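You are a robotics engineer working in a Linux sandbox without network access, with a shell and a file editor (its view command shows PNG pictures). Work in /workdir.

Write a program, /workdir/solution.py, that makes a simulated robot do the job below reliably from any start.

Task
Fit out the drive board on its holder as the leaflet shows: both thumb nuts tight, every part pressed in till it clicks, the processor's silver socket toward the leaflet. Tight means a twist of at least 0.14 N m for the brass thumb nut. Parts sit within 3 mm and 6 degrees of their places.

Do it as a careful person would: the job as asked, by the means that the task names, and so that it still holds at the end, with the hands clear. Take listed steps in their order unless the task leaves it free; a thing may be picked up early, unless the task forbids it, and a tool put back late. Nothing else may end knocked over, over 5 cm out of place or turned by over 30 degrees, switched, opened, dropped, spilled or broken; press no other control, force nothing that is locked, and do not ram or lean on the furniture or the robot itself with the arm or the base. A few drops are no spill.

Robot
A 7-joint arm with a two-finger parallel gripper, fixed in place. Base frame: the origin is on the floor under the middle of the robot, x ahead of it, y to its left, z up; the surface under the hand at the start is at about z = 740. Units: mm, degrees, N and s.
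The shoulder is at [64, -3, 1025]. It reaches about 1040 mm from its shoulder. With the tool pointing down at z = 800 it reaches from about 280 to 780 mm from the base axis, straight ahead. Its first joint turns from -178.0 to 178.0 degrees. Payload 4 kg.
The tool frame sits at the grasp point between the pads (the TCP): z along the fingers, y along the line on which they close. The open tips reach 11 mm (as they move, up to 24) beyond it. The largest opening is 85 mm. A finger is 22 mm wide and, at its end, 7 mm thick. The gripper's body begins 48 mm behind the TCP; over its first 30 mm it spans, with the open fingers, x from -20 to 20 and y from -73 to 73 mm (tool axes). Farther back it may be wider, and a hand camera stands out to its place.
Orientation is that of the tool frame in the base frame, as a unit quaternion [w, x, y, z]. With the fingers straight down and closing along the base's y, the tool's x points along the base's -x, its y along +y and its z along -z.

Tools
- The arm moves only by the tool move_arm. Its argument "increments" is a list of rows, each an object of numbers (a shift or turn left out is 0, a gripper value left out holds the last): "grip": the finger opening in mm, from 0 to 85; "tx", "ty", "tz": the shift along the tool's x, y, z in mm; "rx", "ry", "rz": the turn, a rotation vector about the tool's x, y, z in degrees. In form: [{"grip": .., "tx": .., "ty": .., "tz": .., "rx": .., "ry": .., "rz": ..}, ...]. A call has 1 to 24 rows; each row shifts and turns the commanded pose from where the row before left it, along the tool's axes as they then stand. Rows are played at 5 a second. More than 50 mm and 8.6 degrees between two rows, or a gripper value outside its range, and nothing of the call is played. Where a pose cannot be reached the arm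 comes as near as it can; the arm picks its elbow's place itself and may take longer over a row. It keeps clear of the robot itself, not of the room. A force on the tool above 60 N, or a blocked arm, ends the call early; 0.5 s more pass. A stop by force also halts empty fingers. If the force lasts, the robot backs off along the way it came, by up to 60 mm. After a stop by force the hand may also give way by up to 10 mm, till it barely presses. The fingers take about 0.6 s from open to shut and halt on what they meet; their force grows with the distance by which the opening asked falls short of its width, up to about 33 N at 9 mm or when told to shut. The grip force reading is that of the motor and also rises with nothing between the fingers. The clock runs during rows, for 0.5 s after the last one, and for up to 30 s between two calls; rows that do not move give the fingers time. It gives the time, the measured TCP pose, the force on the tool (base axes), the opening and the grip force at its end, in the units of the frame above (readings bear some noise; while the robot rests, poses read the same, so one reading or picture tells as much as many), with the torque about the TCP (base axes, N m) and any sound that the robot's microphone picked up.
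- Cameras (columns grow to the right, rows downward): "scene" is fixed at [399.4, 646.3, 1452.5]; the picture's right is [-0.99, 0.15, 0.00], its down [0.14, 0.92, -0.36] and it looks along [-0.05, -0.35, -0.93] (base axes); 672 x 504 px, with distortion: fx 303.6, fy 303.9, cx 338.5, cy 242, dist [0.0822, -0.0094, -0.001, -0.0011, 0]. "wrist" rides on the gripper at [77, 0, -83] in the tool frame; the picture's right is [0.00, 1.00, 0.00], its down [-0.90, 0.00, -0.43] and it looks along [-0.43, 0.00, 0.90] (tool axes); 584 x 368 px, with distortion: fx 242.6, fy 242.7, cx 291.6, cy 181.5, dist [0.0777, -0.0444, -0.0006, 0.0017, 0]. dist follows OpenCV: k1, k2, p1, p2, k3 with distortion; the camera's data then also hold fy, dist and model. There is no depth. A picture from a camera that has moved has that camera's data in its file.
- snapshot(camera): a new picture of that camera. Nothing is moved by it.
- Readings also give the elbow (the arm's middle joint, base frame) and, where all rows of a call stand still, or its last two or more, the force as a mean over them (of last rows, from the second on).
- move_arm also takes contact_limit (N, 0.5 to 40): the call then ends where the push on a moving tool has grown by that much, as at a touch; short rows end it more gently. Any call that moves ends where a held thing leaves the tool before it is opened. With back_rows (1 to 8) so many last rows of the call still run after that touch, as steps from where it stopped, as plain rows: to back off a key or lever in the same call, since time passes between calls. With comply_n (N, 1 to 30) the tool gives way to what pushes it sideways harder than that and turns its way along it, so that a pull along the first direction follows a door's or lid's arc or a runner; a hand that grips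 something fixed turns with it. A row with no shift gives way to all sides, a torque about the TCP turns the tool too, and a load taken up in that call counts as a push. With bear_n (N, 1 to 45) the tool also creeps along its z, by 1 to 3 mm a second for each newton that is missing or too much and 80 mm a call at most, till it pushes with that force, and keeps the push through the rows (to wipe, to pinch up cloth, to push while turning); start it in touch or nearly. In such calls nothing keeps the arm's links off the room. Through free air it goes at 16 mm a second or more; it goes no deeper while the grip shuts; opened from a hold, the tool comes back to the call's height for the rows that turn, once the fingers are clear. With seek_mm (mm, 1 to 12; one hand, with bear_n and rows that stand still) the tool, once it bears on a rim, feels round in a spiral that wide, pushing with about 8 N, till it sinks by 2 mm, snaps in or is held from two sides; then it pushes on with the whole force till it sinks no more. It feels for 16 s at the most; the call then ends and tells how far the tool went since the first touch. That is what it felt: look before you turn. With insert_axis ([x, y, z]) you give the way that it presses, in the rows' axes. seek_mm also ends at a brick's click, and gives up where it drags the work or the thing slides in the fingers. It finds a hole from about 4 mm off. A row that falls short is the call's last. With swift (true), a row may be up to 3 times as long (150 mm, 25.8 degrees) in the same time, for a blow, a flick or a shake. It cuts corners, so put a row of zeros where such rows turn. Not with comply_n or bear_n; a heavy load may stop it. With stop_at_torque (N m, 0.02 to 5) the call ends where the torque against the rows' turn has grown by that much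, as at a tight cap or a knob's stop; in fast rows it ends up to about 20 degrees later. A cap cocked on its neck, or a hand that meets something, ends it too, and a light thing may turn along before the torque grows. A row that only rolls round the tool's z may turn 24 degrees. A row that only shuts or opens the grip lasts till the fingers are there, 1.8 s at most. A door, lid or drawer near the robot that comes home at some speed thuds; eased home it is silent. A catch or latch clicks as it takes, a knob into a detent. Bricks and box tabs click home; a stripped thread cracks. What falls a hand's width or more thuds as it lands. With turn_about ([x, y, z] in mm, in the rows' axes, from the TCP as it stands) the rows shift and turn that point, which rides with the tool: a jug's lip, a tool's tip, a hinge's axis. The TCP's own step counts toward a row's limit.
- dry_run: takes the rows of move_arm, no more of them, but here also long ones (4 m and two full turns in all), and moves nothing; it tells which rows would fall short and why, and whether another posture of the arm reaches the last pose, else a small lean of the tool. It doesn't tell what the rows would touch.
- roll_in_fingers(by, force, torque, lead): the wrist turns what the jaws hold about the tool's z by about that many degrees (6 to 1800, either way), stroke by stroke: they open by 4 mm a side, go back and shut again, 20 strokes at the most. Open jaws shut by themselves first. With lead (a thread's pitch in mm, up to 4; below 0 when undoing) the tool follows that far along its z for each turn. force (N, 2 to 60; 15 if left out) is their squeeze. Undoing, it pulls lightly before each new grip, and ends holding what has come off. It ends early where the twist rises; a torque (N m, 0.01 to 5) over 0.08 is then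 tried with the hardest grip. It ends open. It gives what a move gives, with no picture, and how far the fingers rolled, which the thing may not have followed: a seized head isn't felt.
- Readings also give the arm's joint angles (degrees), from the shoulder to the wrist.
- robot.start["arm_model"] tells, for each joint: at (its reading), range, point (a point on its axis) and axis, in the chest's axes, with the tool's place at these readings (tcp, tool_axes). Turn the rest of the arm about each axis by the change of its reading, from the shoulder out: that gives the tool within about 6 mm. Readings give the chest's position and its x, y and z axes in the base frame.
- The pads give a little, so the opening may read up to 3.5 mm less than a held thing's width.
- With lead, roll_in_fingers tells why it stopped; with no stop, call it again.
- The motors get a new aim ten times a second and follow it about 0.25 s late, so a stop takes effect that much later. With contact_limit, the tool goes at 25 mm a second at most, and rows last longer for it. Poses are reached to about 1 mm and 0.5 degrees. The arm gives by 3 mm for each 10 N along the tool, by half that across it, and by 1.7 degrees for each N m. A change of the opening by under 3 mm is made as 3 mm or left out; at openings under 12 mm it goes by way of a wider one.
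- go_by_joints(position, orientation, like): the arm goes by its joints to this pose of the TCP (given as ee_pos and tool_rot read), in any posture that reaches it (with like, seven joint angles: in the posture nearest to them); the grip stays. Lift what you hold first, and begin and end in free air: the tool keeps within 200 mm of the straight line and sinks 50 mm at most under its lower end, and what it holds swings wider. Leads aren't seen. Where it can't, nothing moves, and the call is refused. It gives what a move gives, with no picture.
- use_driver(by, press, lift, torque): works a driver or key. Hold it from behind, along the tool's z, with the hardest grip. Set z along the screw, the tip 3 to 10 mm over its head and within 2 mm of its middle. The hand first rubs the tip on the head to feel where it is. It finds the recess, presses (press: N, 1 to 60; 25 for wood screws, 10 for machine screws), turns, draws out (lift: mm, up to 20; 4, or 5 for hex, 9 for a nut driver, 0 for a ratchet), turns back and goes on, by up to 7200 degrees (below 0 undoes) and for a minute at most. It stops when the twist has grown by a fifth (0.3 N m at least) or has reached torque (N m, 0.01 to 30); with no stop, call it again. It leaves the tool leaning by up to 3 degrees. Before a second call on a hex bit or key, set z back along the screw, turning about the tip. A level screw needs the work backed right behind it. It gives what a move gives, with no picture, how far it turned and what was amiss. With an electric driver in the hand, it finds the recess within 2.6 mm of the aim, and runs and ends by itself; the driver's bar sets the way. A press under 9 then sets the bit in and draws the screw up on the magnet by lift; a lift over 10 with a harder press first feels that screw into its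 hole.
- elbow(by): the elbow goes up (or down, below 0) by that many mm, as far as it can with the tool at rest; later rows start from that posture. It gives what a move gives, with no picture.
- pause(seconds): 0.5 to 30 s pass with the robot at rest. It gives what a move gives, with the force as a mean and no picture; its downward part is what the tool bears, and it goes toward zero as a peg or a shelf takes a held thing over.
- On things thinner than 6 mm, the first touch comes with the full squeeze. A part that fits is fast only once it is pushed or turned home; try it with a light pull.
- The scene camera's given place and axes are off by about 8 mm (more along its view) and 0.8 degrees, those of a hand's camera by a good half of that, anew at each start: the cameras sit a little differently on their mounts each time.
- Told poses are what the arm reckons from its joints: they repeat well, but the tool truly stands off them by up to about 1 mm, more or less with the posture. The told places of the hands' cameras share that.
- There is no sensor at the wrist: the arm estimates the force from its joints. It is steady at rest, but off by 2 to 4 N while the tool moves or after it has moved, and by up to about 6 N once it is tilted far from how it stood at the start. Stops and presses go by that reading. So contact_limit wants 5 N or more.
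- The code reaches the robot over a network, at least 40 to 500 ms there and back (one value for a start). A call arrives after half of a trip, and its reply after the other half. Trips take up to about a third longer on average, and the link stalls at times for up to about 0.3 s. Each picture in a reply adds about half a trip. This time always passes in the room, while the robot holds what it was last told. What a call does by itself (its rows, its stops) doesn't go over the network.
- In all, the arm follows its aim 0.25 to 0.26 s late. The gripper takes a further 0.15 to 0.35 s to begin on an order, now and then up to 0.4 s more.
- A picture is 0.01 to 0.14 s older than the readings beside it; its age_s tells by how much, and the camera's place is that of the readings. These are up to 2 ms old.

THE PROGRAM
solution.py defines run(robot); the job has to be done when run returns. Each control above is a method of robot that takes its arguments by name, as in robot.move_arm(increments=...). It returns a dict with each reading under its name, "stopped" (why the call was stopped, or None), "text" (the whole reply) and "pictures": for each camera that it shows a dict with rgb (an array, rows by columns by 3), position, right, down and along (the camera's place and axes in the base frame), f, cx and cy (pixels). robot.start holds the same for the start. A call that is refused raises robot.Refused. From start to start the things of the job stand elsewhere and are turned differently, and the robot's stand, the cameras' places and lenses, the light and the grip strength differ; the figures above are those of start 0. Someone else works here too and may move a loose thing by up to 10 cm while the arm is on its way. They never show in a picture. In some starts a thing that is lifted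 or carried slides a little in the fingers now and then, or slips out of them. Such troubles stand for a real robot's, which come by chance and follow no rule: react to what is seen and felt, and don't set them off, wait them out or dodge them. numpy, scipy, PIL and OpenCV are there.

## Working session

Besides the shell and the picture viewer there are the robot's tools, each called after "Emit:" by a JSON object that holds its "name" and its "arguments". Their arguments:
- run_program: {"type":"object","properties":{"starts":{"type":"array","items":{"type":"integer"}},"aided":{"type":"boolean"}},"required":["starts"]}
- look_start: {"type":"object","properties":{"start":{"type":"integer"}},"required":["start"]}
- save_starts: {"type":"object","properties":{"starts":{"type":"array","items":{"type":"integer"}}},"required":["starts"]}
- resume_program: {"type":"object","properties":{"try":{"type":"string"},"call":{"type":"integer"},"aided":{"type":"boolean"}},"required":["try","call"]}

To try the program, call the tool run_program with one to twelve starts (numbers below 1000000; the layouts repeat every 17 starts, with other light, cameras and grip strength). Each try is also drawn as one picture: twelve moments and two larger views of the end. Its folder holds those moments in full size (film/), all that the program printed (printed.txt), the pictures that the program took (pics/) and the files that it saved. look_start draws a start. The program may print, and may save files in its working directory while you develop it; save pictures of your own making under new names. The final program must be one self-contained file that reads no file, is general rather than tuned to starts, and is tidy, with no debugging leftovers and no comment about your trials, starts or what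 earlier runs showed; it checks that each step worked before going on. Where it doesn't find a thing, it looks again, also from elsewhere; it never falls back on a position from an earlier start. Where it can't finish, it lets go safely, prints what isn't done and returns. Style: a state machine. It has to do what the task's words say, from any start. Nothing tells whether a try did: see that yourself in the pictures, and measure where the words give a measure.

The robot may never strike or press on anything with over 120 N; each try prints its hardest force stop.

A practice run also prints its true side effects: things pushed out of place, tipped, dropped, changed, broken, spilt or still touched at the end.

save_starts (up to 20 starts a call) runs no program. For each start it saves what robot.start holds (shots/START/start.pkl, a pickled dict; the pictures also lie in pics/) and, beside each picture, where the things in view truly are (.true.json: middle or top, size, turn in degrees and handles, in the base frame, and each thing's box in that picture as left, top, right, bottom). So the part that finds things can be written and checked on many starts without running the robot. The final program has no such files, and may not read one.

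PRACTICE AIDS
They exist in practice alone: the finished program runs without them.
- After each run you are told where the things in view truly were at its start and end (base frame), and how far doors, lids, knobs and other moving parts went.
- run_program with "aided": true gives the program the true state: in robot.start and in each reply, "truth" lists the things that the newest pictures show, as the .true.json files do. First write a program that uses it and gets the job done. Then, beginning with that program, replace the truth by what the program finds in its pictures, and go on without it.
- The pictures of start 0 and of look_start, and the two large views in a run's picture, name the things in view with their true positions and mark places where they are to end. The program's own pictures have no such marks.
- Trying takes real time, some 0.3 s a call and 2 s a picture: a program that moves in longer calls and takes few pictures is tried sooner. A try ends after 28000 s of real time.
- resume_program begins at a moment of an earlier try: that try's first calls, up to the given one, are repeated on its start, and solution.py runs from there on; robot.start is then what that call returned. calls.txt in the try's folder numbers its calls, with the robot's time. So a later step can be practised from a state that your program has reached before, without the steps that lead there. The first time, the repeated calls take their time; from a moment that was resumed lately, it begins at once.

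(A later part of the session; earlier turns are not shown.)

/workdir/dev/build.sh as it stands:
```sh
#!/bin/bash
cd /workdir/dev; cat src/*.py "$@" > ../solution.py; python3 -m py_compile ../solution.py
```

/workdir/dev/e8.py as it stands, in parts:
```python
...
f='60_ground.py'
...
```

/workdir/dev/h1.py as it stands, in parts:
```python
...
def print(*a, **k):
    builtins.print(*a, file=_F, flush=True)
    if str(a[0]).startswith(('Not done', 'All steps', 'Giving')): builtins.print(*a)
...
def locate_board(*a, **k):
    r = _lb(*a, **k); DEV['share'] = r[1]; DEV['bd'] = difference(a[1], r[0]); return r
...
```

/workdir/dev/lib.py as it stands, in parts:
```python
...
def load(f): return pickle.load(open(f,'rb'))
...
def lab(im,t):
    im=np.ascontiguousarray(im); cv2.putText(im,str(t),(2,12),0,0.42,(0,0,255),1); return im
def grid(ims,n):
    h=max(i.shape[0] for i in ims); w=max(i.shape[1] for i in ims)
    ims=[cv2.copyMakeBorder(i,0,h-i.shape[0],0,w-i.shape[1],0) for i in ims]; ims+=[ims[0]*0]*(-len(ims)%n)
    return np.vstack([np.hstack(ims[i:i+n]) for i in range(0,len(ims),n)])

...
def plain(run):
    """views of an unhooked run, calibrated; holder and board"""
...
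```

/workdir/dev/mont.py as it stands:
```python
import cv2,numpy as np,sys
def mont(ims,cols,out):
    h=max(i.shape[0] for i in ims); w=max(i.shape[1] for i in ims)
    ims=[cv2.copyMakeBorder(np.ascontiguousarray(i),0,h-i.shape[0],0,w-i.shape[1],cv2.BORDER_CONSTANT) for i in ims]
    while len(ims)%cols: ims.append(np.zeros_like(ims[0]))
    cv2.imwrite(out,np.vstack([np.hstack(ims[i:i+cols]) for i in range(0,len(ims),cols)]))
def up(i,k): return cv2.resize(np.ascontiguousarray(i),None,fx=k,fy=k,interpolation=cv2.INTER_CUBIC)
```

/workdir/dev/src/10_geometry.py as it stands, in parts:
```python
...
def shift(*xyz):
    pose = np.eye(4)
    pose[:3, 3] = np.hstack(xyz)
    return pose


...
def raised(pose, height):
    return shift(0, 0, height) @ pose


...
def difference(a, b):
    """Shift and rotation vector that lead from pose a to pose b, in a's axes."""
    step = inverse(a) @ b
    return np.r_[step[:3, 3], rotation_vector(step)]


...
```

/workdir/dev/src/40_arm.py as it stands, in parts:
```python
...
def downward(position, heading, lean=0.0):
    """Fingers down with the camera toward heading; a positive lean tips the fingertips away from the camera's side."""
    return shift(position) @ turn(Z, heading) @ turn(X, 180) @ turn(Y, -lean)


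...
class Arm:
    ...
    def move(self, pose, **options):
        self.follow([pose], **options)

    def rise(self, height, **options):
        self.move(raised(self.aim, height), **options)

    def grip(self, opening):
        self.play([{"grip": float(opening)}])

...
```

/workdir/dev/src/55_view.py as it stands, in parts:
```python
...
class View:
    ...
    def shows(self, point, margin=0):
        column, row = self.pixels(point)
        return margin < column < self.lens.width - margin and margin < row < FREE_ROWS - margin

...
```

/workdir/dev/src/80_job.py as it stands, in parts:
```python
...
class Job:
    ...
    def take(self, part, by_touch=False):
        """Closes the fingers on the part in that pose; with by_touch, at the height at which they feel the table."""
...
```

View /workdir/runs/072_start3018/film.png

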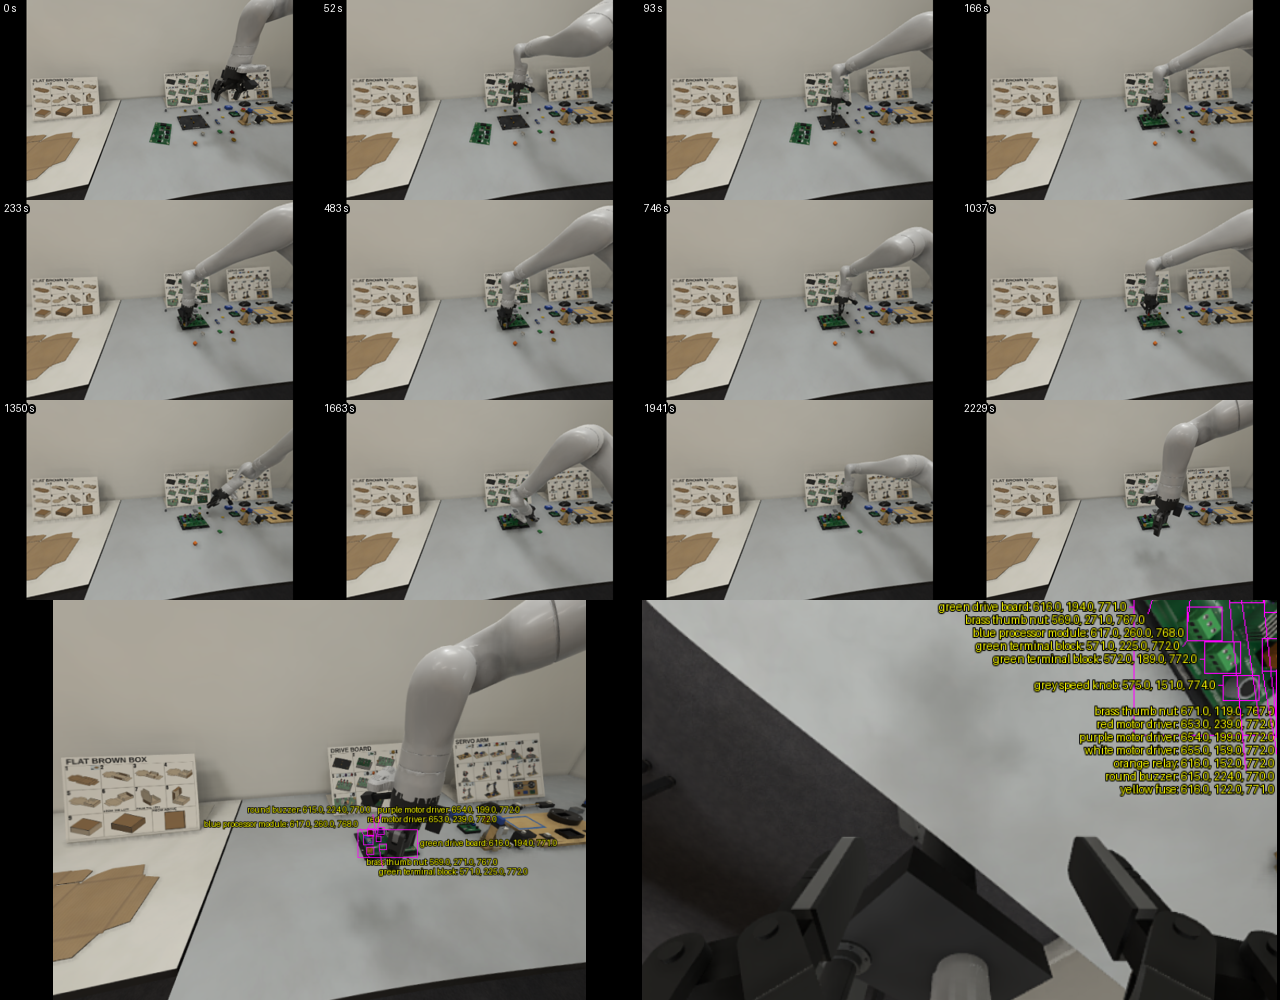

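```bash
cd /workdir/dev; cat src/40_arm.py; cat mkres.py
```

```text
# ---------------------------------------------------------------------------
# The arm
# ---------------------------------------------------------------------------

class Kinematics:
    """The arm with its elbow up and its third joint at zero."""

    def __init__(self, start):
        model = start["arm_model"]
        points = np.array(model["point"], float)
        self.shoulder = np.array([*points[0, :2], points[1, 2]]) + start["chest position"]
        self.upper, self.fore = norm(points[3] - points[1]), norm(points[5] - points[3])
        self.hand = norm(model["tcp"] - points[5])
        self.reach = self.upper + self.fore - 6

    def wrist(self, pose):
        return pose[:3, 3] - self.hand * pose[:3, 2] - self.shoulder

    def joints(self, pose):
        """Swing, lean, third joint, elbow, twist, bend and roll for a tool pose."""
        wrist = self.wrist(pose)
        span = min(norm(wrist), self.reach)
        elbow = np.arccos(max(-1, (span ** 2 - self.upper ** 2 - self.fore ** 2) / (2 * self.upper * self.fore)))
        lean = np.arctan2(np.hypot(*wrist[:2]), wrist[2]) - np.arctan2(self.fore * np.sin(elbow),
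                                                                       self.upper + self.fore * np.cos(elbow))
        swing, lean, elbow = bearing(wrist), np.degrees(lean), np.degrees(elbow)
        rest = (turn(Z, swing) @ turn(Y, lean + elbow)).T @ pose @ turn(Z, 180)
        twist, bend = -bearing(rest[:2, 2]), angle_between(rest[:3, 2], Z)
        return np.array([swing, lean, 0.0, elbow, twist, bend, -bearing([-rest[2, 0], rest[2, 1]])])

    def leeway(self, pose):
        """How far a pose stays from the nearest limit of comfortable reach, in degrees or mm; below 0 beyond it."""
        wrist = self.wrist(pose)
        swing, _, _, _, twist, bend, roll = self.joints(pose)
        return min(norm(wrist) - 255, self.reach - norm(wrist), norm(wrist[:2]) - 150, 120 - abs(swing),
                   bend - 18, 112 - bend, 135 - abs(twist), 160 - abs(roll))

    def drawn_in(self, pose, distance=0.0):
        """The pose moved toward the robot by a distance, and farther if it is out of reach."""
        wrist = self.wrist(pose)
        excess = norm(wrist[:2]) - np.sqrt(self.reach ** 2 - wrist[2] ** 2)
        return shift(-max(distance, excess) * unit(wrist[:2]), 0) @ pose

    def pose(self, joints):
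        swing, lean, _, elbow, twist, bend, roll = joints
        return (shift(self.shoulder) @ turn(Z, swing) @ turn(Y, lean) @ shift(0, 0, self.upper)
                @ turn(Y, elbow) @ shift(0, 0, self.fore)
                @ turn(Z, -twist) @ turn(Y, bend) @ turn(Z, 180 - roll) @ shift(0, 0, self.hand))

    def sweep(self, start, end):
        """Tool poses along the even change of the joints from one pose to another."""
        start, end = self.joints(start), self.joints(end)
        return [self.pose(joints) for joints in np.linspace(start, end, int(np.abs(end - start).max() / 6) + 2)]


def downward(position, heading, lean=0.0):
    """Fingers down with the camera toward heading; a positive lean tips the fingertips away from the camera's side."""
    return shift(position) @ turn(Z, heading) @ turn(X, 180) @ turn(Y, -lean)


def lean_of(tool):
    return np.degrees(np.arctan2(-tool[2, 0], -tool[2, 2]))


def tip_reach(opening):
    """How far the fingertips reach beyond the TCP."""
    return np.sqrt(57.5 ** 2 - (opening / 2 - 5.5) ** 2) - 34


PAD = 11.0
# A finger's sections: from and to how far behind the tip, thickness and half width.
FINGER = ((0, 8, 7, PAD), (8, 20, 12, PAD), (20, 37, 17, PAD), (37, 60, 32, 20))


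@functools.cache
def hand_points(width, opening):
    """Points of the hand, in the tool's frame, with fingers that are about to close from an opening to a width."""
    tip = tip_reach(width)
    finger = np.vstack([lattice((-half, half), (opening / 2, opening / 2 + thick), (tip - far, tip - near), half / 2)
                        for near, far, thick, half in FINGER])
    wrist = [45 * toward(angle) - Z * back for angle in range(0, 360, 20) for back in range(70, 380, 18)]
    return np.vstack([finger, finger * (1, -1, 1), lattice((-20, 20), (-73, 73), (-78, -48), 14), wrist,
                      lattice((45, 88), (-26, 26), (-110, -78), 14)])


ROW_KEYS = ("tx", "ty", "tz", "rx", "ry", "rz")
JOINT_STIFFNESS = 750e3
# A level wiggle of unit size, as shifts and turns.
SWAYS = [np.sin(2 * np.pi * row / np.array([9, 6.5, 1, 1, 1, 4.6])) * (1, 0.8, 0, 0, 0, 0.5) for row in range(1, 19)]


class Interrupted(Exception):
    """A move ended early, or a check on it failed."""


class OutOfReach(Interrupted):
    """The hand can't get to a place."""


class Arm:
    """The robot's controls, with the commanded pose (aim), the last readings and a count of the clicks heard."""

    def __init__(self, robot):
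        self.robot = robot
        self.kinematics = Kinematics(robot.start)
        self.offset, self.samples, self.clicks = np.zeros(3), 0, 0
        self.take(robot.start)
        self.aim = self.pose

    def take(self, reply):
        w, *xyz = reply["tool_rot"]
        self.reading = shift(reply["ee_pos"])
        self.reading[:3, :3] = Rotation.from_quat([*xyz, w]).as_matrix()
        self.pose = shift(self.offset) @ self.reading
        self.opening = reply["gripper_width"]
        self.elbow, self.joints = np.array(reply["elbow"]), np.array(reply["joint angles"])
        self.clicks += any(sound in str(reply.get("heard")) for sound in ("snap", "click"))
        return reply

    def seen_at(self, pose):
        """Takes the camera's steadier word for the present pose, and keeps the readings in step with it."""
        self.samples = min(self.samples + 1, 8)
        change = (pose[:3, 3] - self.pose[:3, 3]) / self.samples
        self.offset, self.aim, self.pose = self.offset + change, shift(change) @ self.aim, pose

    def check(self, reply):
        if self.take(reply)["stopped"] or "out of reach" in reply.get("text", ""):
            self.aim = self.pose
            raise Interrupted(reply["stopped"]) if reply["stopped"] else OutOfReach("a pose is out of reach")

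    def play(self, rows, **options):
        for first in range(0, len(rows), 24):
            self.check(self.robot.move_arm(increments=rows[first:first + 24], **options))

    def follow(self, poses, step=45.0, opening=None, **options):
        """Moves through the poses along straight lines. A pose that is given twice is a short halt."""
        rows = []
        for pose in poses:
            gap = difference(self.aim, pose)
            count = int(max(norm(gap[:3]) / step, norm(gap[3:]) / 8.0)) + 1
            start = self.aim
            for share in np.arange(1, count + 1) / count:
                here = start @ nudge(gap * share)
                rows.append(dict(zip(ROW_KEYS, difference(self.aim, here).round(4).tolist())))
                self.aim = here
        if opening is not None:
            rows[0]["grip"] = float(opening)
        self.play(rows, **options)

    def is_near(self, pose):
        error = difference(pose, self.pose)
        return norm(error[:3]) < 3 and norm(error[3:]) < 2

    def arrived(self, pose):
        """Whether the tool, given a moment, is where it was sent. Keeps the aim in step with the readings."""
        if not self.is_near(pose):
            self.follow([self.aim] * 3)
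        self.aim = self.aim @ nudge(difference(self.aim, self.pose) * (0.25 if self.is_near(pose) else 1))
        return self.is_near(pose)

    def move(self, pose, **options):
        self.follow([pose], **options)

    def rise(self, height, **options):
        self.move(raised(self.aim, height), **options)

    def grip(self, opening):
        self.play([{"grip": float(opening)}])

    def settle(self, pose, tolerance=0.3, twist=0.4, tries=4, **options):
        """Moves to a pose and works the joints' sticking out of the error."""
        self.move(pose, **options)
        for _ in range(tries):
            error = difference(self.pose, pose)
            if norm((pose[:3, 3] - self.pose[:3, 3]) * (1, 1, 0.4)) < tolerance and norm(error[3:]) < twist:
                break
            self.move(self.aim @ nudge(0.7 * error))

    def lower(self, pose, force):
        """Moves to a pose, or as far as the first touch of that force."""
        with contextlib.suppress(Interrupted):
            self.move(pose, contact_limit=force)

    def bear(self, pose, force, wiggle=0.0, pivot=None):
        """Pushes straight down with about that force on what holds the tool in this pose, with a wiggle about a pivot.

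        The shoulder and the elbow give upward and outward under the push, so the aim lies downward and inward."""
        levers = [pose[:3, 3] - joint for joint in (self.kinematics.shoulder, self.elbow)]
        give = sum(np.r_[-0.75 * lever[2] * lever[:2], lever[:2] @ lever[:2]] for lever in levers) / JOINT_STIFFNESS
        aim = shift(-force * give) @ pose
        self.follow([aim] + [moved_about(aim, pivot, wiggle * sway) for sway in SWAYS if wiggle] + [aim], step=3.5)

    def raise_elbow(self):
        """The elbow wanders sideways as the hand turns; this brings it back to where it is planned to be."""
        if abs(self.joints[2]) > 15 and self.joints[5] > 15:
            self.check(self.robot.elbow(by=200))

    @property
    def contorted(self):
        """Whether the wrist has flipped over, or the elbow is stuck far to one side."""
        return self.joints[5] < 0 or abs(self.joints[2]) > 45

    def by_joints(self, pose):
        *xyz, w = Rotation.from_matrix(pose[:3, :3]).as_quat().tolist()
        self.check(self.robot.go_by_joints(position=(pose[:3, 3] - self.offset).tolist(), orientation=[w, *xyz],
                                           like=self.kinematics.joints(pose).tolist()))
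        self.aim = pose

    def spin_to(self, pose):
        """Turns about the tool's z to the heading of a pose, the way round that the last joint allows."""
        rough = self.joints[6] - self.kinematics.joints(pose)[6]
        angle = rough + wrap(difference(self.aim, pose)[5] - rough)
        self.follow([self.aim @ turn(Z, angle * share) for share in (1 / 3, 2 / 3, 1)])

    def roll(self, pose, degrees, squeeze, torque, pitch):
        """Turns what stands between the fingers in this pose; returns whether that torque was reached."""
        self.spin_to(pose)
        self.settle(pose, 0.4)
        reply = self.take(self.robot.roll_in_fingers(by=degrees, force=squeeze, torque=torque, lead=pitch))
        self.aim = self.pose
        self.spin_to(pose)
        if self.opening < 10:
            raise Interrupted(reply["stopped"])
        return "rose to the torque" in str(reply["stopped"])


from lib import *
run,step,last=sys.argv[1],int(sys.argv[2]),sys.argv[3]
L,V=logged(run); e=L[-1]; f=lambda T:'np.array(%s)'%np.round(T,6).tolist()
open('/workdir/dev/o_res.py','w').write(f'''

def _begin(self):
    self.take_posture()
    self.holder, self.board = {f(e['holder'])}, {f(e['board'])}
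    self.optics.mount, self.optics.told_mount = {f(e['mount'])}, {f(e['told_mount'])}
    self.done, self.todo = list(STEPS[:{step}]), list(STEPS[{step}:{step+1}])
    self.look_over_table()
    self.ground.wipe(HOLDER, self.holder, 4); self.ground.wipe(BOARD, self.board, 6)
    self.ground.find_leaflet(self.holder); self.room = self.map_room()
    self.album = self.look_over_board()
    self.last_seen = np.array([{last}])
    return self.find
Job.begin = _begin
_run2 = run
def run(robot):
    robot.start['pictures'] = robot.snapshot(camera='wrist')['pictures']
    _run2(robot)
''')
```

```bash
cd /workdir; cat > solution.py <<'E'
def run(robot):
    print(robot.start['text'][:900])
    r = robot.snapshot(camera='wrist')
    for t in r['truth']:
        if any(k in t['name'] for k in ('drive board', 'knob', 'nut')): print(t['name'], t['centre'], t['yaw'], t['tilt'])
E
```

```text
(no output)
```

Emit:
{"name": "resume_program", "arguments": {"try": "072_start3018", "call": 934, "aided": true}}

```text
start 3018: the program ran to its end; ended at 2222 s after 1 calls; force stops 0; side effects: db knob is still touched; picture: runs/073_start3018/film.png
truly, at the start (base frame, mm): green drive board middle [555.0, 431.0, 754.0], turned 162.0 degrees; brass thumb nut middle [439.0, 23.0, 747.0], turned -42.0 degrees; brass thumb nut middle [748.0, 203.0, 747.0], turned -116.0 degrees; blue processor module middle [592.0, 23.0, 747.0], turned -96.0 degrees; red motor driver middle [494.0, -12.0, 747.0], turned 96.0 degrees; purple motor driver middle [727.0, -79.0, 747.0], turned 63.0 degrees; white motor driver middle [500.0, 177.0, 747.0], turned 145.0 degrees; orange relay middle [439.0, 252.0, 748.0], turned -156.0 degrees; round buzzer middle [692.0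, 41.0, 749.0], turned 11.0 degrees; yellow fuse middle [635.0, -50.0, 742.0], turned 175.0 degrees; green terminal block middle [770.0, 66.0, 746.0], turned -25.0 degrees; green terminal block middle [507.0, 59.0, 746.0], turned -169.0 degrees; grey speed knob middle [774.0, 362.0, 748.0], turned -151.0 degrees; small gripper middle [565.0, -155.0, 801.0], turned -90.0 degrees; grey fuse stand middle [740.0, 120.0, 744.0], turned -90.0 degrees; wooden gripper stand middle [565.0, -155.0, 786.0], turned -90.0 degrees
truly, at the end (base frame, mm): green drive board middle [616.0, 194.0, 771.0], turned -88.0 degrees; brass thumb nut middle [671.0, 119.0, 767.0], turned 54.0 degrees; brass thumb nut middle [569.0, 271.0, 767.0], turned 96.0 degrees; blue processor module middle [617.0, 260.0, 768.0], turned -88.0 degrees; red motor driver middle [653.0, 239.0, 772.0], turned -88.0 degrees; purple motor driver middle [654.0, 199.0, 772.0], turned 92.0 degrees; white motor driver middle [655.0, 159.0, 772.0], turned 92.0 degrees; orange relay middle [616.0, 152.0, 772.0], turned -89.0 degrees; round buzzer middle [615.0, 224.0, 770.0], turned -89.0 degrees; yellow fuse middle [616.0, 122.0, 771.0], turned -87.0 degrees; green terminal block middle [571.0, 225.0, 772.0], turned -88.0 degrees; green terminal block middle [572.0, 189.0, 772.0], turned 92.0 degrees; grey speed knob middle [575.0, 151.0, 774.0], turned 179.0 degrees; grey fuse stand middle [740.0, 120.0, 744.0], turned -90.0 degrees; small gripper middle [565.0, -155.0, 801.0], turned -90.0 degrees; wooden gripper stand middle [565.0, -155.0, 786.0], turned -90.0 degrees
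truly, parts that move: flat brown box lid flap turns from 90 (shut) to 0 (open) degrees: 0 at the start, 0 to 0 on the way, 0 at the end
t: 2221.2
ee_pos: [576.0, 151.7, 792.0]
tool_rot: [-0.002, 0.992, 0.126, 0.002]
force: [-0.6, -1.1, 11.5]
torque: [0.1, 0.09, -0.1]
gripper_width: 18.7
grip_force: 29.8
joint angles: [14.3, 46.6, -3.1, 86.1, 2.8, 47.1, -3.8]
elbow: [357.0, 70.0, 1313.9]
joints allow a turn about the tool's z of: [220.0, -220.0]
chest position: [-0.2, -0.2, 1024.8]
chest axes: [[1.0, 0.0, 0.0002], [0.0, 1.0, 0.0001], [-0.0002, -0.0001, 1.0]]
heard: snap
green drive board [616.0, 194.0, 771.0] -88.0 0
brass thumb nut [671.0, 119.0, 767.0] 54.0 0
brass thumb nut [569.0, 271.0, 767.0] 96.0 0
grey speed knob [575.0, 151.0, 774.0] 179.0 0
```

```bash
cd /workdir/dev; cat > o_x.py <<'E'


def run(robot):
    robot.start['pictures'] = robot.snapshot(camera='wrist')['pictures']
    job = Job(robot); arm = job.arm
    def tr(tag):
        r = robot.snapshot(camera='wrist')
        print(tag, [(t['centre'], t['yaw'], t['tilt']) for t in r['truth'] if 'drive board' in t['name']], r['force'] if 'force' in r else '')
        cv2.imwrite(f'x_{tag}.png', r['pictures']['wrist']['rgb'][:, :, ::-1])
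    arm.grip(25); arm.rise(70); arm.grip(60)
    for k, (x, y, h, lean) in enumerate(((569, 271, 0, 0), (569, 271, -90, 30), (569, 271, 0, 35), (671, 271, 0, 0), (569, 119, 0, 0), (671, 119, 0, 0))):
        arm.move(raised(arm.aim, 30)); arm.move(downward(np.array([x, y, 850.]), h, lean)); arm.move(downward(np.array([x, y, 815.]), h, lean)); tr(f'c{k}')
E
./build.sh o_x.py; cat > t72.py <<'E'
from lib import *
V,H,B=plain('072_start3018')
for i in range(V.n-9,V.n):
    v=V[i]
    if not v.shows(B[:3,3],0): print(i,'-'); continue
    p,s=locate_board(v,B,(3,3,2,1,1,2)); print(i,difference(B,p),round(s,2))
E
OMP_NUM_THREADS=1 timeout 200 python3 t72.py
```

```text
cal 12 0.1442255697336976 [621.15 195.26 739.83]
164 [ 0.57 -0.87  0.35 -0.54 -0.01 -0.02] 0.79
165 [-0.35 -0.65 -0.38 -0.44 -0.4   0.07] 0.78
166 -
167 -
168 -
169 [ 0.53 -0.56 -1.67  0.65  0.64  0.05] 0.82
170 -
171 -
172 -
```

Emit:
{"name": "resume_program", "arguments": {"try": "072_start3018", "call": 934, "aided": true}}

```text
start 3018: the program crashed; ended at 2240 s after 14 calls; force stops 0; side effects: none; picture: runs/074_start3018/film.png
truly, at the start (base frame, mm): green drive board middle [555.0, 431.0, 754.0], turned 162.0 degrees; brass thumb nut middle [439.0, 23.0, 747.0], turned -42.0 degrees; brass thumb nut middle [748.0, 203.0, 747.0], turned -116.0 degrees; blue processor module middle [592.0, 23.0, 747.0], turned -96.0 degrees; red motor driver middle [494.0, -12.0, 747.0], turned 96.0 degrees; purple motor driver middle [727.0, -79.0, 747.0], turned 63.0 degrees; white motor driver middle [500.0, 177.0, 747.0], turned 145.0 degrees; orange relay middle [439.0, 252.0, 748.0], turned -156.0 degrees; round buzzer middle [692.0, 41.0, 749.0], turned 11.0 degrees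; yellow fuse middle [635.0, -50.0, 742.0], turned 175.0 degrees; green terminal block middle [770.0, 66.0, 746.0], turned -25.0 degrees; green terminal block middle [507.0, 59.0, 746.0], turned -169.0 degrees; grey speed knob middle [774.0, 362.0, 748.0], turned -151.0 degrees; small gripper middle [565.0, -155.0, 801.0], turned -90.0 degrees; grey fuse stand middle [740.0, 120.0, 744.0], turned -90.0 degrees; wooden gripper stand middle [565.0, -155.0, 786.0], turned -90.0 degrees
truly, at the end (base frame, mm): green drive board middle [616.0, 194.0, 771.0], turned -88.0 degrees; brass thumb nut middle [671.0, 119.0, 767.0], turned 54.0 degrees; brass thumb nut middle [569.0, 271.0, 767.0], turned 96.0 degrees; blue processor module middle [617.0, 260.0, 768.0], turned -88.0 degrees; red motor driver middle [653.0, 239.0, 772.0], turned -88.0 degrees; purple motor driver middle [654.0, 199.0, 772.0], turned 92.0 degrees; white motor driver middle [655.0, 159.0, 772.0], turned 92.0 degrees; orange relay middle [616.0, 152.0, 772.0], turned -89.0 degrees; round buzzer middle [615.0, 224.0, 770.0], turned -89.0 degrees; yellow fuse middle [616.0, 122.0, 771.0], turned -87.0 degrees; green terminal block middle [571.0, 225.0, 772.0], turned -88.0 degrees; green terminal block middle [572.0, 189.0, 772.0], turned 92.0 degrees; grey speed knob middle [575.0, 151.0, 774.0], turned 179.0 degrees; grey fuse stand middle [740.0, 120.0, 744.0], turned -90.0 degrees; board leaflet middle [918.0, 138.0, 873.0], turned -89.0 degrees; small gripper middle [565.0, -155.0, 801.0], turned -90.0 degrees
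c0 [([616.0, 194.0, 771.0], -88.0, 0)] 
c1 [([616.0, 194.0, 771.0], -88.0, 0)] 
Traceback (most recent call last):
  File "solution.py", line 2520, in run
    arm.move(raised(arm.aim, 30)); arm.move(downward(np.array([x, y, 850.]), h, lean)); arm.move(downward(np.array([x, y, 815.]), h, lean)); tr(f'c{k}')
                                   ~~~~~~~~^^^^^^^^^^^^^^^^^^^^^^^^^^^^^^^^^^^^^^^^^^^
  File "solution.py", line 633, in move
    self.follow([pose], **options)
    ~~~~~~~~~~~^^^^^^^^^^^^^^^^^^^
  File "solution.py", line 619, in follow
    self.play(rows, **options)
    ~~~~~~~~~^^^^^^^^^^^^^^^^^
  File "solution.py", line 604, in play
    self.check(self.robot.move_arm(increments=rows[first:first + 24], **options))
    ~~~~~~~~~~^^^^^^^^^^^^^^^^^^^^^^^^^^^^^^^^^^^^^^^^^^^^^^^^^^^^^^^^^^^^^^^^^^^
  File "solution.py", line 600, in check
    raise Interrupted(reply["stopped"]) if reply["stopped"] else OutOfReach("a pose is out of reach")
<run_path>.OutOfReach: a pose is out of reach
```

```bash
cd /workdir/dev; cp final_v3.py ../solution.py; python3 -c "
from lib import *
F=sorted(glob.glob('/workdir/runs/074_start3018/x_*.png')); cv2.imwrite('/tmp/a.png',grid([lab(cv2.resize(cv2.imread(f)[20:260,150:430],None,fx=1.8,fy=1.8,interpolation=cv2.INTER_CUBIC),f[-8:]) for f in F],3))"
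```

```text
(no output)
```

View /tmp/a.png

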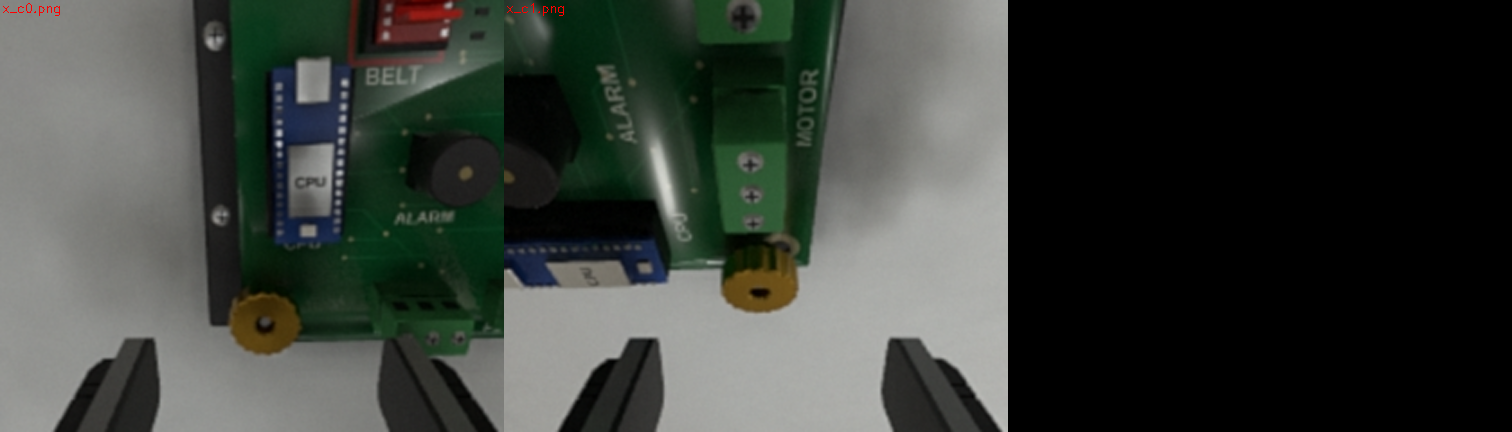

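```bash
cd /workdir/dev; cat src/52_board.py | head -30; cat > o_x.py <<'E'


def run(robot):
    robot.start['pictures'] = robot.snapshot(camera='wrist')['pictures']
    job = Job(robot); arm = job.arm
    def tr(tag):
        p = arm.take(robot.pause(seconds=0.5))
        r = robot.snapshot(camera='wrist')
        print(tag, [(t['centre'], t['yaw']) for t in r['truth'] if 'drive board' in t['name'] or 'processor' in t['name']], p['ee_pos'], p['force'], p['torque'], p.get('heard'))
    tr('start')
    arm.rise(6); tr('up6')
    arm.rise(2); tr('up8')
    for k in range(7):
        arm.move(shift(0.6, 0.8, 0) @ arm.aim); tr(f's{k}')
    arm.grip(25); tr('open')
    arm.rise(40); tr('clear')
E
./build.sh o_x.py
```

```text
def socket(width, length, height, slots, slot_width, slot_length):
    return [box("black", width, length, (0, height))] + [
        box("rubber", (x - slot_width / 2, x + slot_width / 2), slot_length, (height, height + 0.02)) for x in slots]


def frame(width, length, height, wall):
    return [box("green", x, y, (0, height)) for side in (-1, 1)
            for x, y in ((width, (side * length / 2, side * (length / 2 - wall))),
                         ((side * width / 2, side * (width / 2 - wall)), length - 2 * wall))]


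DRIVER_SOCKET = socket(19.1, 24.3, 8.5, (-6.35, 6.35), 3.1, 20)
TERMINAL_SOCKET = frame(23.05, 13.05, 9, 2)
SOCKETS = {
    (-66, 2): socket(21.5, 41.4, 8.3, (-7.62, 7.62), 3.4, 38.3),
    (-44, 38): DRIVER_SOCKET,
    (-4, 38): DRIVER_SOCKET,
    (36, 38): DRIVER_SOCKET,
    (-30, 0): socket(13.9, 13.8, 7.9, (-3.8, 3.8), 3.2, 10.2),
    (42, -1): socket(16.5, 16.5, 8.05, (-5, 5), 3.3, 12.9),
    (72, -1): socket(9.45, 20.9, 9, (0,), 3.9, 16.9),
    (-32, -44): TERMINAL_SOCKET,
    (4, -44): TERMINAL_SOCKET,
    (42, -42): [box("steel", 11.7, 11.7, (0, 6.1)), box("white", 5.4, 4.1, (6.1, 16.3))],
}
BOARD_SIZE, BOARD_THICKNESS = np.array([170.0, 120.0]), 1.6
HEAT_SINK = box("steel", (-1, 15), 30, (0, 26))
BOARD = Shape([box("board", *BOARD_SIZE, (-BOARD_THICKNESS, 0)), HEAT_SINK]
              + [solid for at, solids in SOCKETS.items() for solid in shifted(solids, *at, 0)])
```

Emit:
{"name": "resume_program", "arguments": {"try": "072_start3018", "call": 934, "aided": true}}

```text
start 3018: the program ran to its end; ended at 2252 s after 36 calls; force stops 0; side effects: none; picture: runs/075_start3018/film.png
truly, at the start (base frame, mm): green drive board middle [555.0, 431.0, 754.0], turned 162.0 degrees; brass thumb nut middle [439.0, 23.0, 747.0], turned -42.0 degrees; brass thumb nut middle [748.0, 203.0, 747.0], turned -116.0 degrees; blue processor module middle [592.0, 23.0, 747.0], turned -96.0 degrees; red motor driver middle [494.0, -12.0, 747.0], turned 96.0 degrees; purple motor driver middle [727.0, -79.0, 747.0], turned 63.0 degrees; white motor driver middle [500.0, 177.0, 747.0], turned 145.0 degrees; orange relay middle [439.0, 252.0, 748.0], turned -156.0 degrees; round buzzer middle [692.0, 41.0, 749.0], turned 11.0 degrees; yellow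 fuse middle [635.0, -50.0, 742.0], turned 175.0 degrees; green terminal block middle [770.0, 66.0, 746.0], turned -25.0 degrees; green terminal block middle [507.0, 59.0, 746.0], turned -169.0 degrees; grey speed knob middle [774.0, 362.0, 748.0], turned -151.0 degrees; small gripper middle [565.0, -155.0, 801.0], turned -90.0 degrees; grey fuse stand middle [740.0, 120.0, 744.0], turned -90.0 degrees; wooden gripper stand middle [565.0, -155.0, 786.0], turned -90.0 degrees
truly, at the end (base frame, mm): green drive board middle [616.0, 194.0, 771.0], turned -88.0 degrees; brass thumb nut middle [671.0, 119.0, 767.0], turned 54.0 degrees; brass thumb nut middle [569.0, 271.0, 767.0], turned 96.0 degrees; blue processor module middle [617.0, 260.0, 768.0], turned -88.0 degrees; red motor driver middle [653.0, 239.0, 772.0], turned -88.0 degrees; purple motor driver middle [654.0, 199.0, 772.0], turned 92.0 degrees; white motor driver middle [655.0, 159.0, 772.0], turned 92.0 degrees; orange relay middle [616.0, 152.0, 772.0], turned -89.0 degrees; round buzzer middle [615.0, 224.0, 770.0], turned -89.0 degrees; yellow fuse middle [616.0, 122.0, 771.0], turned -87.0 degrees; green terminal block middle [571.0, 225.0, 772.0], turned -88.0 degrees; green terminal block middle [572.0, 189.0, 772.0], turned 92.0 degrees; grey speed knob middle [575.0, 151.0, 774.0], turned 179.0 degrees; grey fuse stand middle [740.0, 120.0, 744.0], turned -90.0 degrees; small gripper middle [565.0, -155.0, 801.0], turned -90.0 degrees; wooden gripper stand middle [565.0, -155.0, 786.0], turned -90.0 degrees
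start [([616.0, 194.0, 771.0], -88.0), ([617.0, 260.0, 768.0], -88.0)] [576.0, 151.7, 792.0] [-0.6, -1.2, 11.4] [0.12, 0.09, -0.1] None
up6 [([616.0, 194.0, 771.0], -88.0), ([617.0, 260.0, 768.0], -88.0)] [576.0, 151.7, 792.0] [3.2, 0.2, 1.1] [0.14, -0.02, -0.1] None
up8 [([616.0, 194.0, 771.0], -88.0), ([617.0, 260.0, 768.0], -88.0)] [576.0, 151.6, 792.0] [4.5, 0.6, -2.3] [0.15, -0.05, -0.1] None
s0 [([616.0, 194.0, 771.0], -88.0), ([617.0, 260.0, 768.0], -88.0)] [576.0, 151.7, 792.0] [4.1, -0.7, -2.1] [0.16, -0.06, -0.1] None
s1 [([616.0, 194.0, 771.0], -88.0), ([617.0, 260.0, 768.0], -88.0)] [576.0, 151.8, 792.0] [3.0, -1.9, -1.9] [0.13, 0.02, -0.25] None
s2 [([616.0, 194.0, 771.0], -88.0), ([617.0, 260.0, 768.0], -88.0)] [576.0, 151.8, 792.0] [2.7, -3.2, -1.7] [0.13, 0.04, -0.24] None
s3 [([616.0, 194.0, 771.0], -88.0), ([617.0, 260.0, 768.0], -88.0)] [576.1, 151.8, 792.0] [0.5, -4.4, -0.3] [0.1, 0.03, -0.23] None
s4 [([616.0, 194.0, 771.0], -88.0), ([617.0, 260.0, 768.0], -88.0)] [576.1, 151.8, 792.0] [0.5, -4.4, -0.2] [0.11, 0.04, -0.24] None
s5 [([616.0, 194.0, 771.0], -88.0), ([617.0, 260.0, 768.0], -88.0)] [576.1, 151.8, 792.0] [-0.1, -5.6, 0.0] [0.09, 0.05, -0.22] None
s6 [([616.0, 194.0, 771.0], -88.0), ([617.0, 260.0, 768.0], -88.0)] [576.2, 151.9, 792.0] [-2.5, -7.0, 1.0] [0.08, 0.05, -0.21] None
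open [([616.0, 194.0, 771.0], -88.0), ([617.0, 260.0, 768.0], -88.0)] [576.1, 151.8, 792.1] [0.5, -0.4, 0.4] [0.21, -0.07, -0.13] None
clear [([616.0, 194.0, 771.0], -88.0), ([617.0, 260.0, 768.0], -88.0)] [578.4, 156.8, 832.4] [-0.2, -1.8, -0.3] [0.23, -0.05, -0.14] None
```

```bash
cd /workdir/dev; cp final_v3.py ../solution.py
```

```text
(no output)
```

```bash
cd /workdir/dev; cat > t73.py <<'E'
import glob,pickle,os,numpy as np
n=0
for d in sorted(glob.glob('/workdir/runs/0[3-7]*_start*')):
    if not os.path.exists(d+'/log.pkl'): continue
    try: L=pickle.load(open(d+'/log.pkl','rb'))
    except Exception: continue
    seq=[]
    for i,e in enumerate(L):
        T=[t for t in e.get('truth') or [] if 'drive board' in t['name']]
        if T and e['step']>=1 and T[0]['centre'][2]>765:
            s=(tuple(T[0]['centre']),T[0]['yaw'])
            if not seq or seq[-1][2]!=s: seq.append((i,e['step'],s))
    if seq and L[-1]['step']>=4:
        n+=1
        if any(s[1]>=3 for s in seq[1:]): print(os.path.basename(d),[(a,b,[int(x) for x in c[0]],int(c[1])) for a,b,c in seq][:7])
print(n)
E
python3 t73.py | cut -c1-260 | tail -30; grep -h -A14 "plan knob: FIT" ../runs/06[0-7]*/dbg.txt | grep -c "heard snap"; for f in ../runs/06[0-7]*/dbg.txt; do awk '/plan knob: FIT/{on=1} on&&/heard snap/{getline; print $1,$2,$3; exit}' $f; done | sort | uniq -c
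```

```text
039_start60 [(25, 1, [619, 194, 772], -90), (118, 12, [621, 195, 772], -90)]
046_start51 [(28, 1, [569, 195, 772], -90), (130, 4, [570, 195, 772], -90), (138, 5, [569, 195, 772], -90)]
046_start52 [(28, 1, [669, 195, 772], -90), (95, 4, [670, 195, 772], -90), (103, 5, [669, 194, 772], -90), (135, 6, [670, 195, 772], -90), (152, 7, [669, 194, 772], -90), (245, 8, [671, 194, 772], -90), (263, 9, [670, 196, 772], -90)]
046_start54 [(28, 1, [669, 95, 772], -90), (150, 7, [669, 96, 772], -90), (227, 11, [669, 95, 772], -90)]
046_start55 [(27, 1, [719, 145, 772], -90), (119, 5, [720, 145, 772], -90), (124, 6, [719, 145, 772], -90), (249, 10, [720, 145, 772], -90), (257, 11, [719, 145, 772], -90)]
046_start56 [(28, 1, [619, 246, 772], -90), (48, 2, [619, 245, 772], -90), (108, 3, [619, 246, 772], -90), (125, 5, [620, 246, 772], -90), (154, 6, [619, 245, 772], -90), (216, 9, [620, 245, 772], -90), (266, 12, [619, 245, 772], -90)]
046_start57 [(28, 1, [569, 95, 772], -90), (37, 1, [571, 96, 772], -90), (96, 5, [569, 96, 772], -90), (271, 10, [569, 95, 772], -90), (328, 12, [570, 96, 772], -90)]
046_start58 [(28, 1, [569, 96, 772], -90), (62, 3, [570, 96, 772], -90), (100, 5, [570, 95, 772], -90), (105, 6, [570, 96, 772], -90), (134, 7, [569, 95, 772], -90), (146, 7, [570, 95, 772], -90), (154, 8, [569, 95, 772], -90)]
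046_start59 [(40, 1, [569, 95, 772], -90), (200, 7, [570, 95, 772], -90), (207, 7, [571, 95, 772], -90), (214, 8, [571, 96, 772], -90), (243, 9, [569, 96, 772], -90), (304, 11, [569, 95, 772], -90)]
046_start60 [(28, 1, [619, 195, 772], -90), (52, 2, [620, 195, 772], -90), (58, 2, [619, 195, 772], -90), (75, 3, [619, 194, 772], -90), (92, 4, [620, 195, 772], -90), (100, 5, [619, 194, 772], -90)]
046_start61 [(28, 1, [619, 145, 772], -90), (84, 3, [619, 146, 772], -90), (245, 8, [619, 145, 772], -90), (268, 9, [620, 145, 772], -90), (316, 11, [619, 145, 772], -90), (341, 12, [620, 146, 772], -90)]
046_start62 [(28, 1, [569, 244, 772], -90), (37, 1, [570, 245, 772], -90), (97, 5, [570, 246, 772], -90), (130, 7, [569, 245, 772], -90), (156, 8, [570, 246, 772], -90), (182, 9, [569, 245, 772], -90), (197, 10, [569, 246, 772], -90)]
048_start51 [(25, 1, [569, 196, 772], -90), (88, 4, [569, 195, 772], -90), (125, 6, [570, 195, 772], -90), (144, 7, [569, 195, 772], -90)]
048_start52 [(25, 1, [670, 194, 772], -90), (77, 4, [669, 194, 772], -90), (266, 12, [670, 195, 772], -90)]
048_start53 [(25, 1, [619, 195, 772], -90), (183, 7, [619, 196, 772], -90), (202, 8, [619, 195, 772], -90)]
048_start54 [(25, 1, [669, 95, 772], -90), (130, 4, [670, 95, 772], -90), (160, 5, [669, 95, 772], -90), (179, 6, [670, 95, 772], -90), (198, 7, [669, 95, 772], -90), (239, 9, [670, 95, 772], -90), (276, 11, [669, 95, 772], -90)]
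048_start55 [(24, 1, [720, 146, 772], -90), (81, 3, [719, 146, 772], -90), (90, 4, [719, 145, 772], -90), (133, 6, [720, 145, 772], -90), (178, 8, [719, 145, 772], -90)]
048_start57 [(25, 1, [569, 95, 772], -90), (298, 11, [570, 95, 772], -90), (327, 12, [569, 95, 772], -90)]
048_start64 [(25, 1, [619, 95, 772], -90), (182, 8, [619, 96, 772], -90), (202, 9, [619, 95, 772], -90)]
048_start65 [(24, 1, [569, 195, 772], -90), (113, 7, [569, 196, 772], -90), (135, 8, [569, 195, 772], -90)]
048_start66 [(24, 1, [569, 395, 772], -90), (53, 2, [570, 395, 772], -90), (154, 5, [569, 395, 772], -90), (197, 5, [570, 395, 772], -90), (201, 5, [571, 395, 772], -90), (205, 5, [569, 395, 772], -90), (282, 10, [570, 396, 772], -90)]
048_start67 [(25, 1, [619, 145, 772], -90), (237, 7, [620, 145, 772], -90), (263, 8, [619, 145, 772], -90)]
049_start75 [(25, 1, [569, 95, 772], -90), (32, 2, [569, 96, 772], -90), (39, 3, [569, 95, 772], -90)]
058_start100 [(24, 1, [571, 396, 772], -90), (48, 4, [571, 395, 772], -90)]
067_start2028 [(25, 1, [620, 245, 772], -90), (119, 10, [620, 245, 772], -91), (145, 12, [620, 245, 772], -90)]
109
24
     15 push 16 1.5
     21 push 19 1.5
```

```bash
cd /workdir/dev; sed -n 1,127p src/65_locate.py | grep -n -A32 "^def locate_board"; grep -n -A22 "def lookout" src/70_room.py
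```

```text
56:def locate_board(view, guess, scatter, extras=None, searches=(3, 2.5)):
57-    """The board's pose, and the share of the marks that agree with it. extras: solids that stand on the sockets."""
58-    sight, feature = view.sight(), -3 * greenness(view.image)
59-    scatter = np.asarray(scatter, float)
60-    unknowns = np.zeros(6)
61-    for search in searches:
62-        eye = sight.eye @ guess @ nudge(unknowns * scatter)
63-        marks = [outline_marks(feature, view.lens, eye, BOARD_SIZE, (-BOARD_THICKNESS, 0), search, False)]
64-        for at, solids in SOCKETS.items():
65-            anchor = np.array([*at, 6.0])
66-            if search == searches[-1] and view.shows(carry(view.camera @ eye, anchor), 8):
67-                shape = Shape(shifted(solids, *at, 0) + (extras or {}).get(at, []))
68-                marks.append(landmark(sight._replace(eye=eye), shape, np.eye(4), anchor))
69-        marks = joined(marks)
70-        marks = chosen(marks, clear_of_hand(marks.pixels) & (carry(eye, marks.points)[:, 2] > 40))
71-
72-        def errors(unknowns):
73-            return mark_errors(marks, view.lens, sight.eye @ guess @ nudge(unknowns * scatter))
74-
75-        unknowns = robust_fit(errors, unknowns, search / 2.5)
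76-    return guess @ nudge(unknowns * scatter), float((np.abs(errors(unknowns)) < 1.5).sum() / (len(marks.points) + 5))
77-
78-
79-@functools.cache
80-def board_pattern():
81-    """Points of the board's bare face, points just outside its outline, and points on its black sockets."""
82-    plane = lattice((-89, 89), (-64, 64), (0, 0), 4)
83-    outside = (abs(plane[:, :2]) - BOARD_SIZE / 2).max(1)
84-    covered = np.any([((plane[:, :2] > outline.min(0) - 4) & (plane[:, :2] < outline.max(0) + 4)).all(1)
85-                      for _, outline, _ in BOARD.solids[1:]], axis=0)
86-    tops = [lattice(*zip(outline.min(0) + 3, outline.max(0) - 3), (top, top), 4)
87-            for material, outline, (_, top) in BOARD.solids if material == "black"]
88-    return plane[(outside < -2) & ~covered][::2], plane[outside > 3], np.vstack(tops)
51:    def lookout(self, spot, distance, opening, mount, like=None, swing=0, rise=0.3):
52-        """A pose from which the camera has a spot in the free part of its picture.
53-
54-        It is turned like the given pose if that can be, and otherwise looks as nearly from above as may be."""
55-        outward = bearing(spot - self.kinematics.shoulder) + swing
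56-        options = [(70 * scale + abs(slant) + abs(turned) / 20, scale,
57-                    downward(np.zeros(3), outward + turned, slant - 9), rise) for scale in (1, 1.15, 1.35, 1.7)
58-                   for slant in (0, -11, 11, -21, -31) for turned in range(-135, 136, 45)]
59-        if like is not None:
60-            options += [(scale - rise, scale, placed(like, np.zeros(3)), rise)
61-                        for scale in (1, 1.1, 1.25, 1.45) for rise in (0.25, 0.15, 0.08)]
62-        for _, scale, facing, rise in sorted(options, key=lambda option: option[0]):
63-            pose = shift(spot - carry(facing @ mount, unit([0, -rise, 1]) * distance * scale)) @ facing
64-            if self.clears(pose, opening):
65-                return pose
66-        raise OutOfReach("there is no room to look at a place")
67-
68-    def route(self, start, end, points):
69-        """Poses from start to end: straight up, across by the joints in a low arch, and straight down."""
70-        sweep = self.kinematics.sweep(start, end)
71-        shares = np.linspace(0, 1, len(sweep))
72-        sweep = [raised(pose, start[2, 3] + share * (end[2, 3] - start[2, 3]) - pose[2, 3])
73-                 for pose, share in zip(sweep, shares)]
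```

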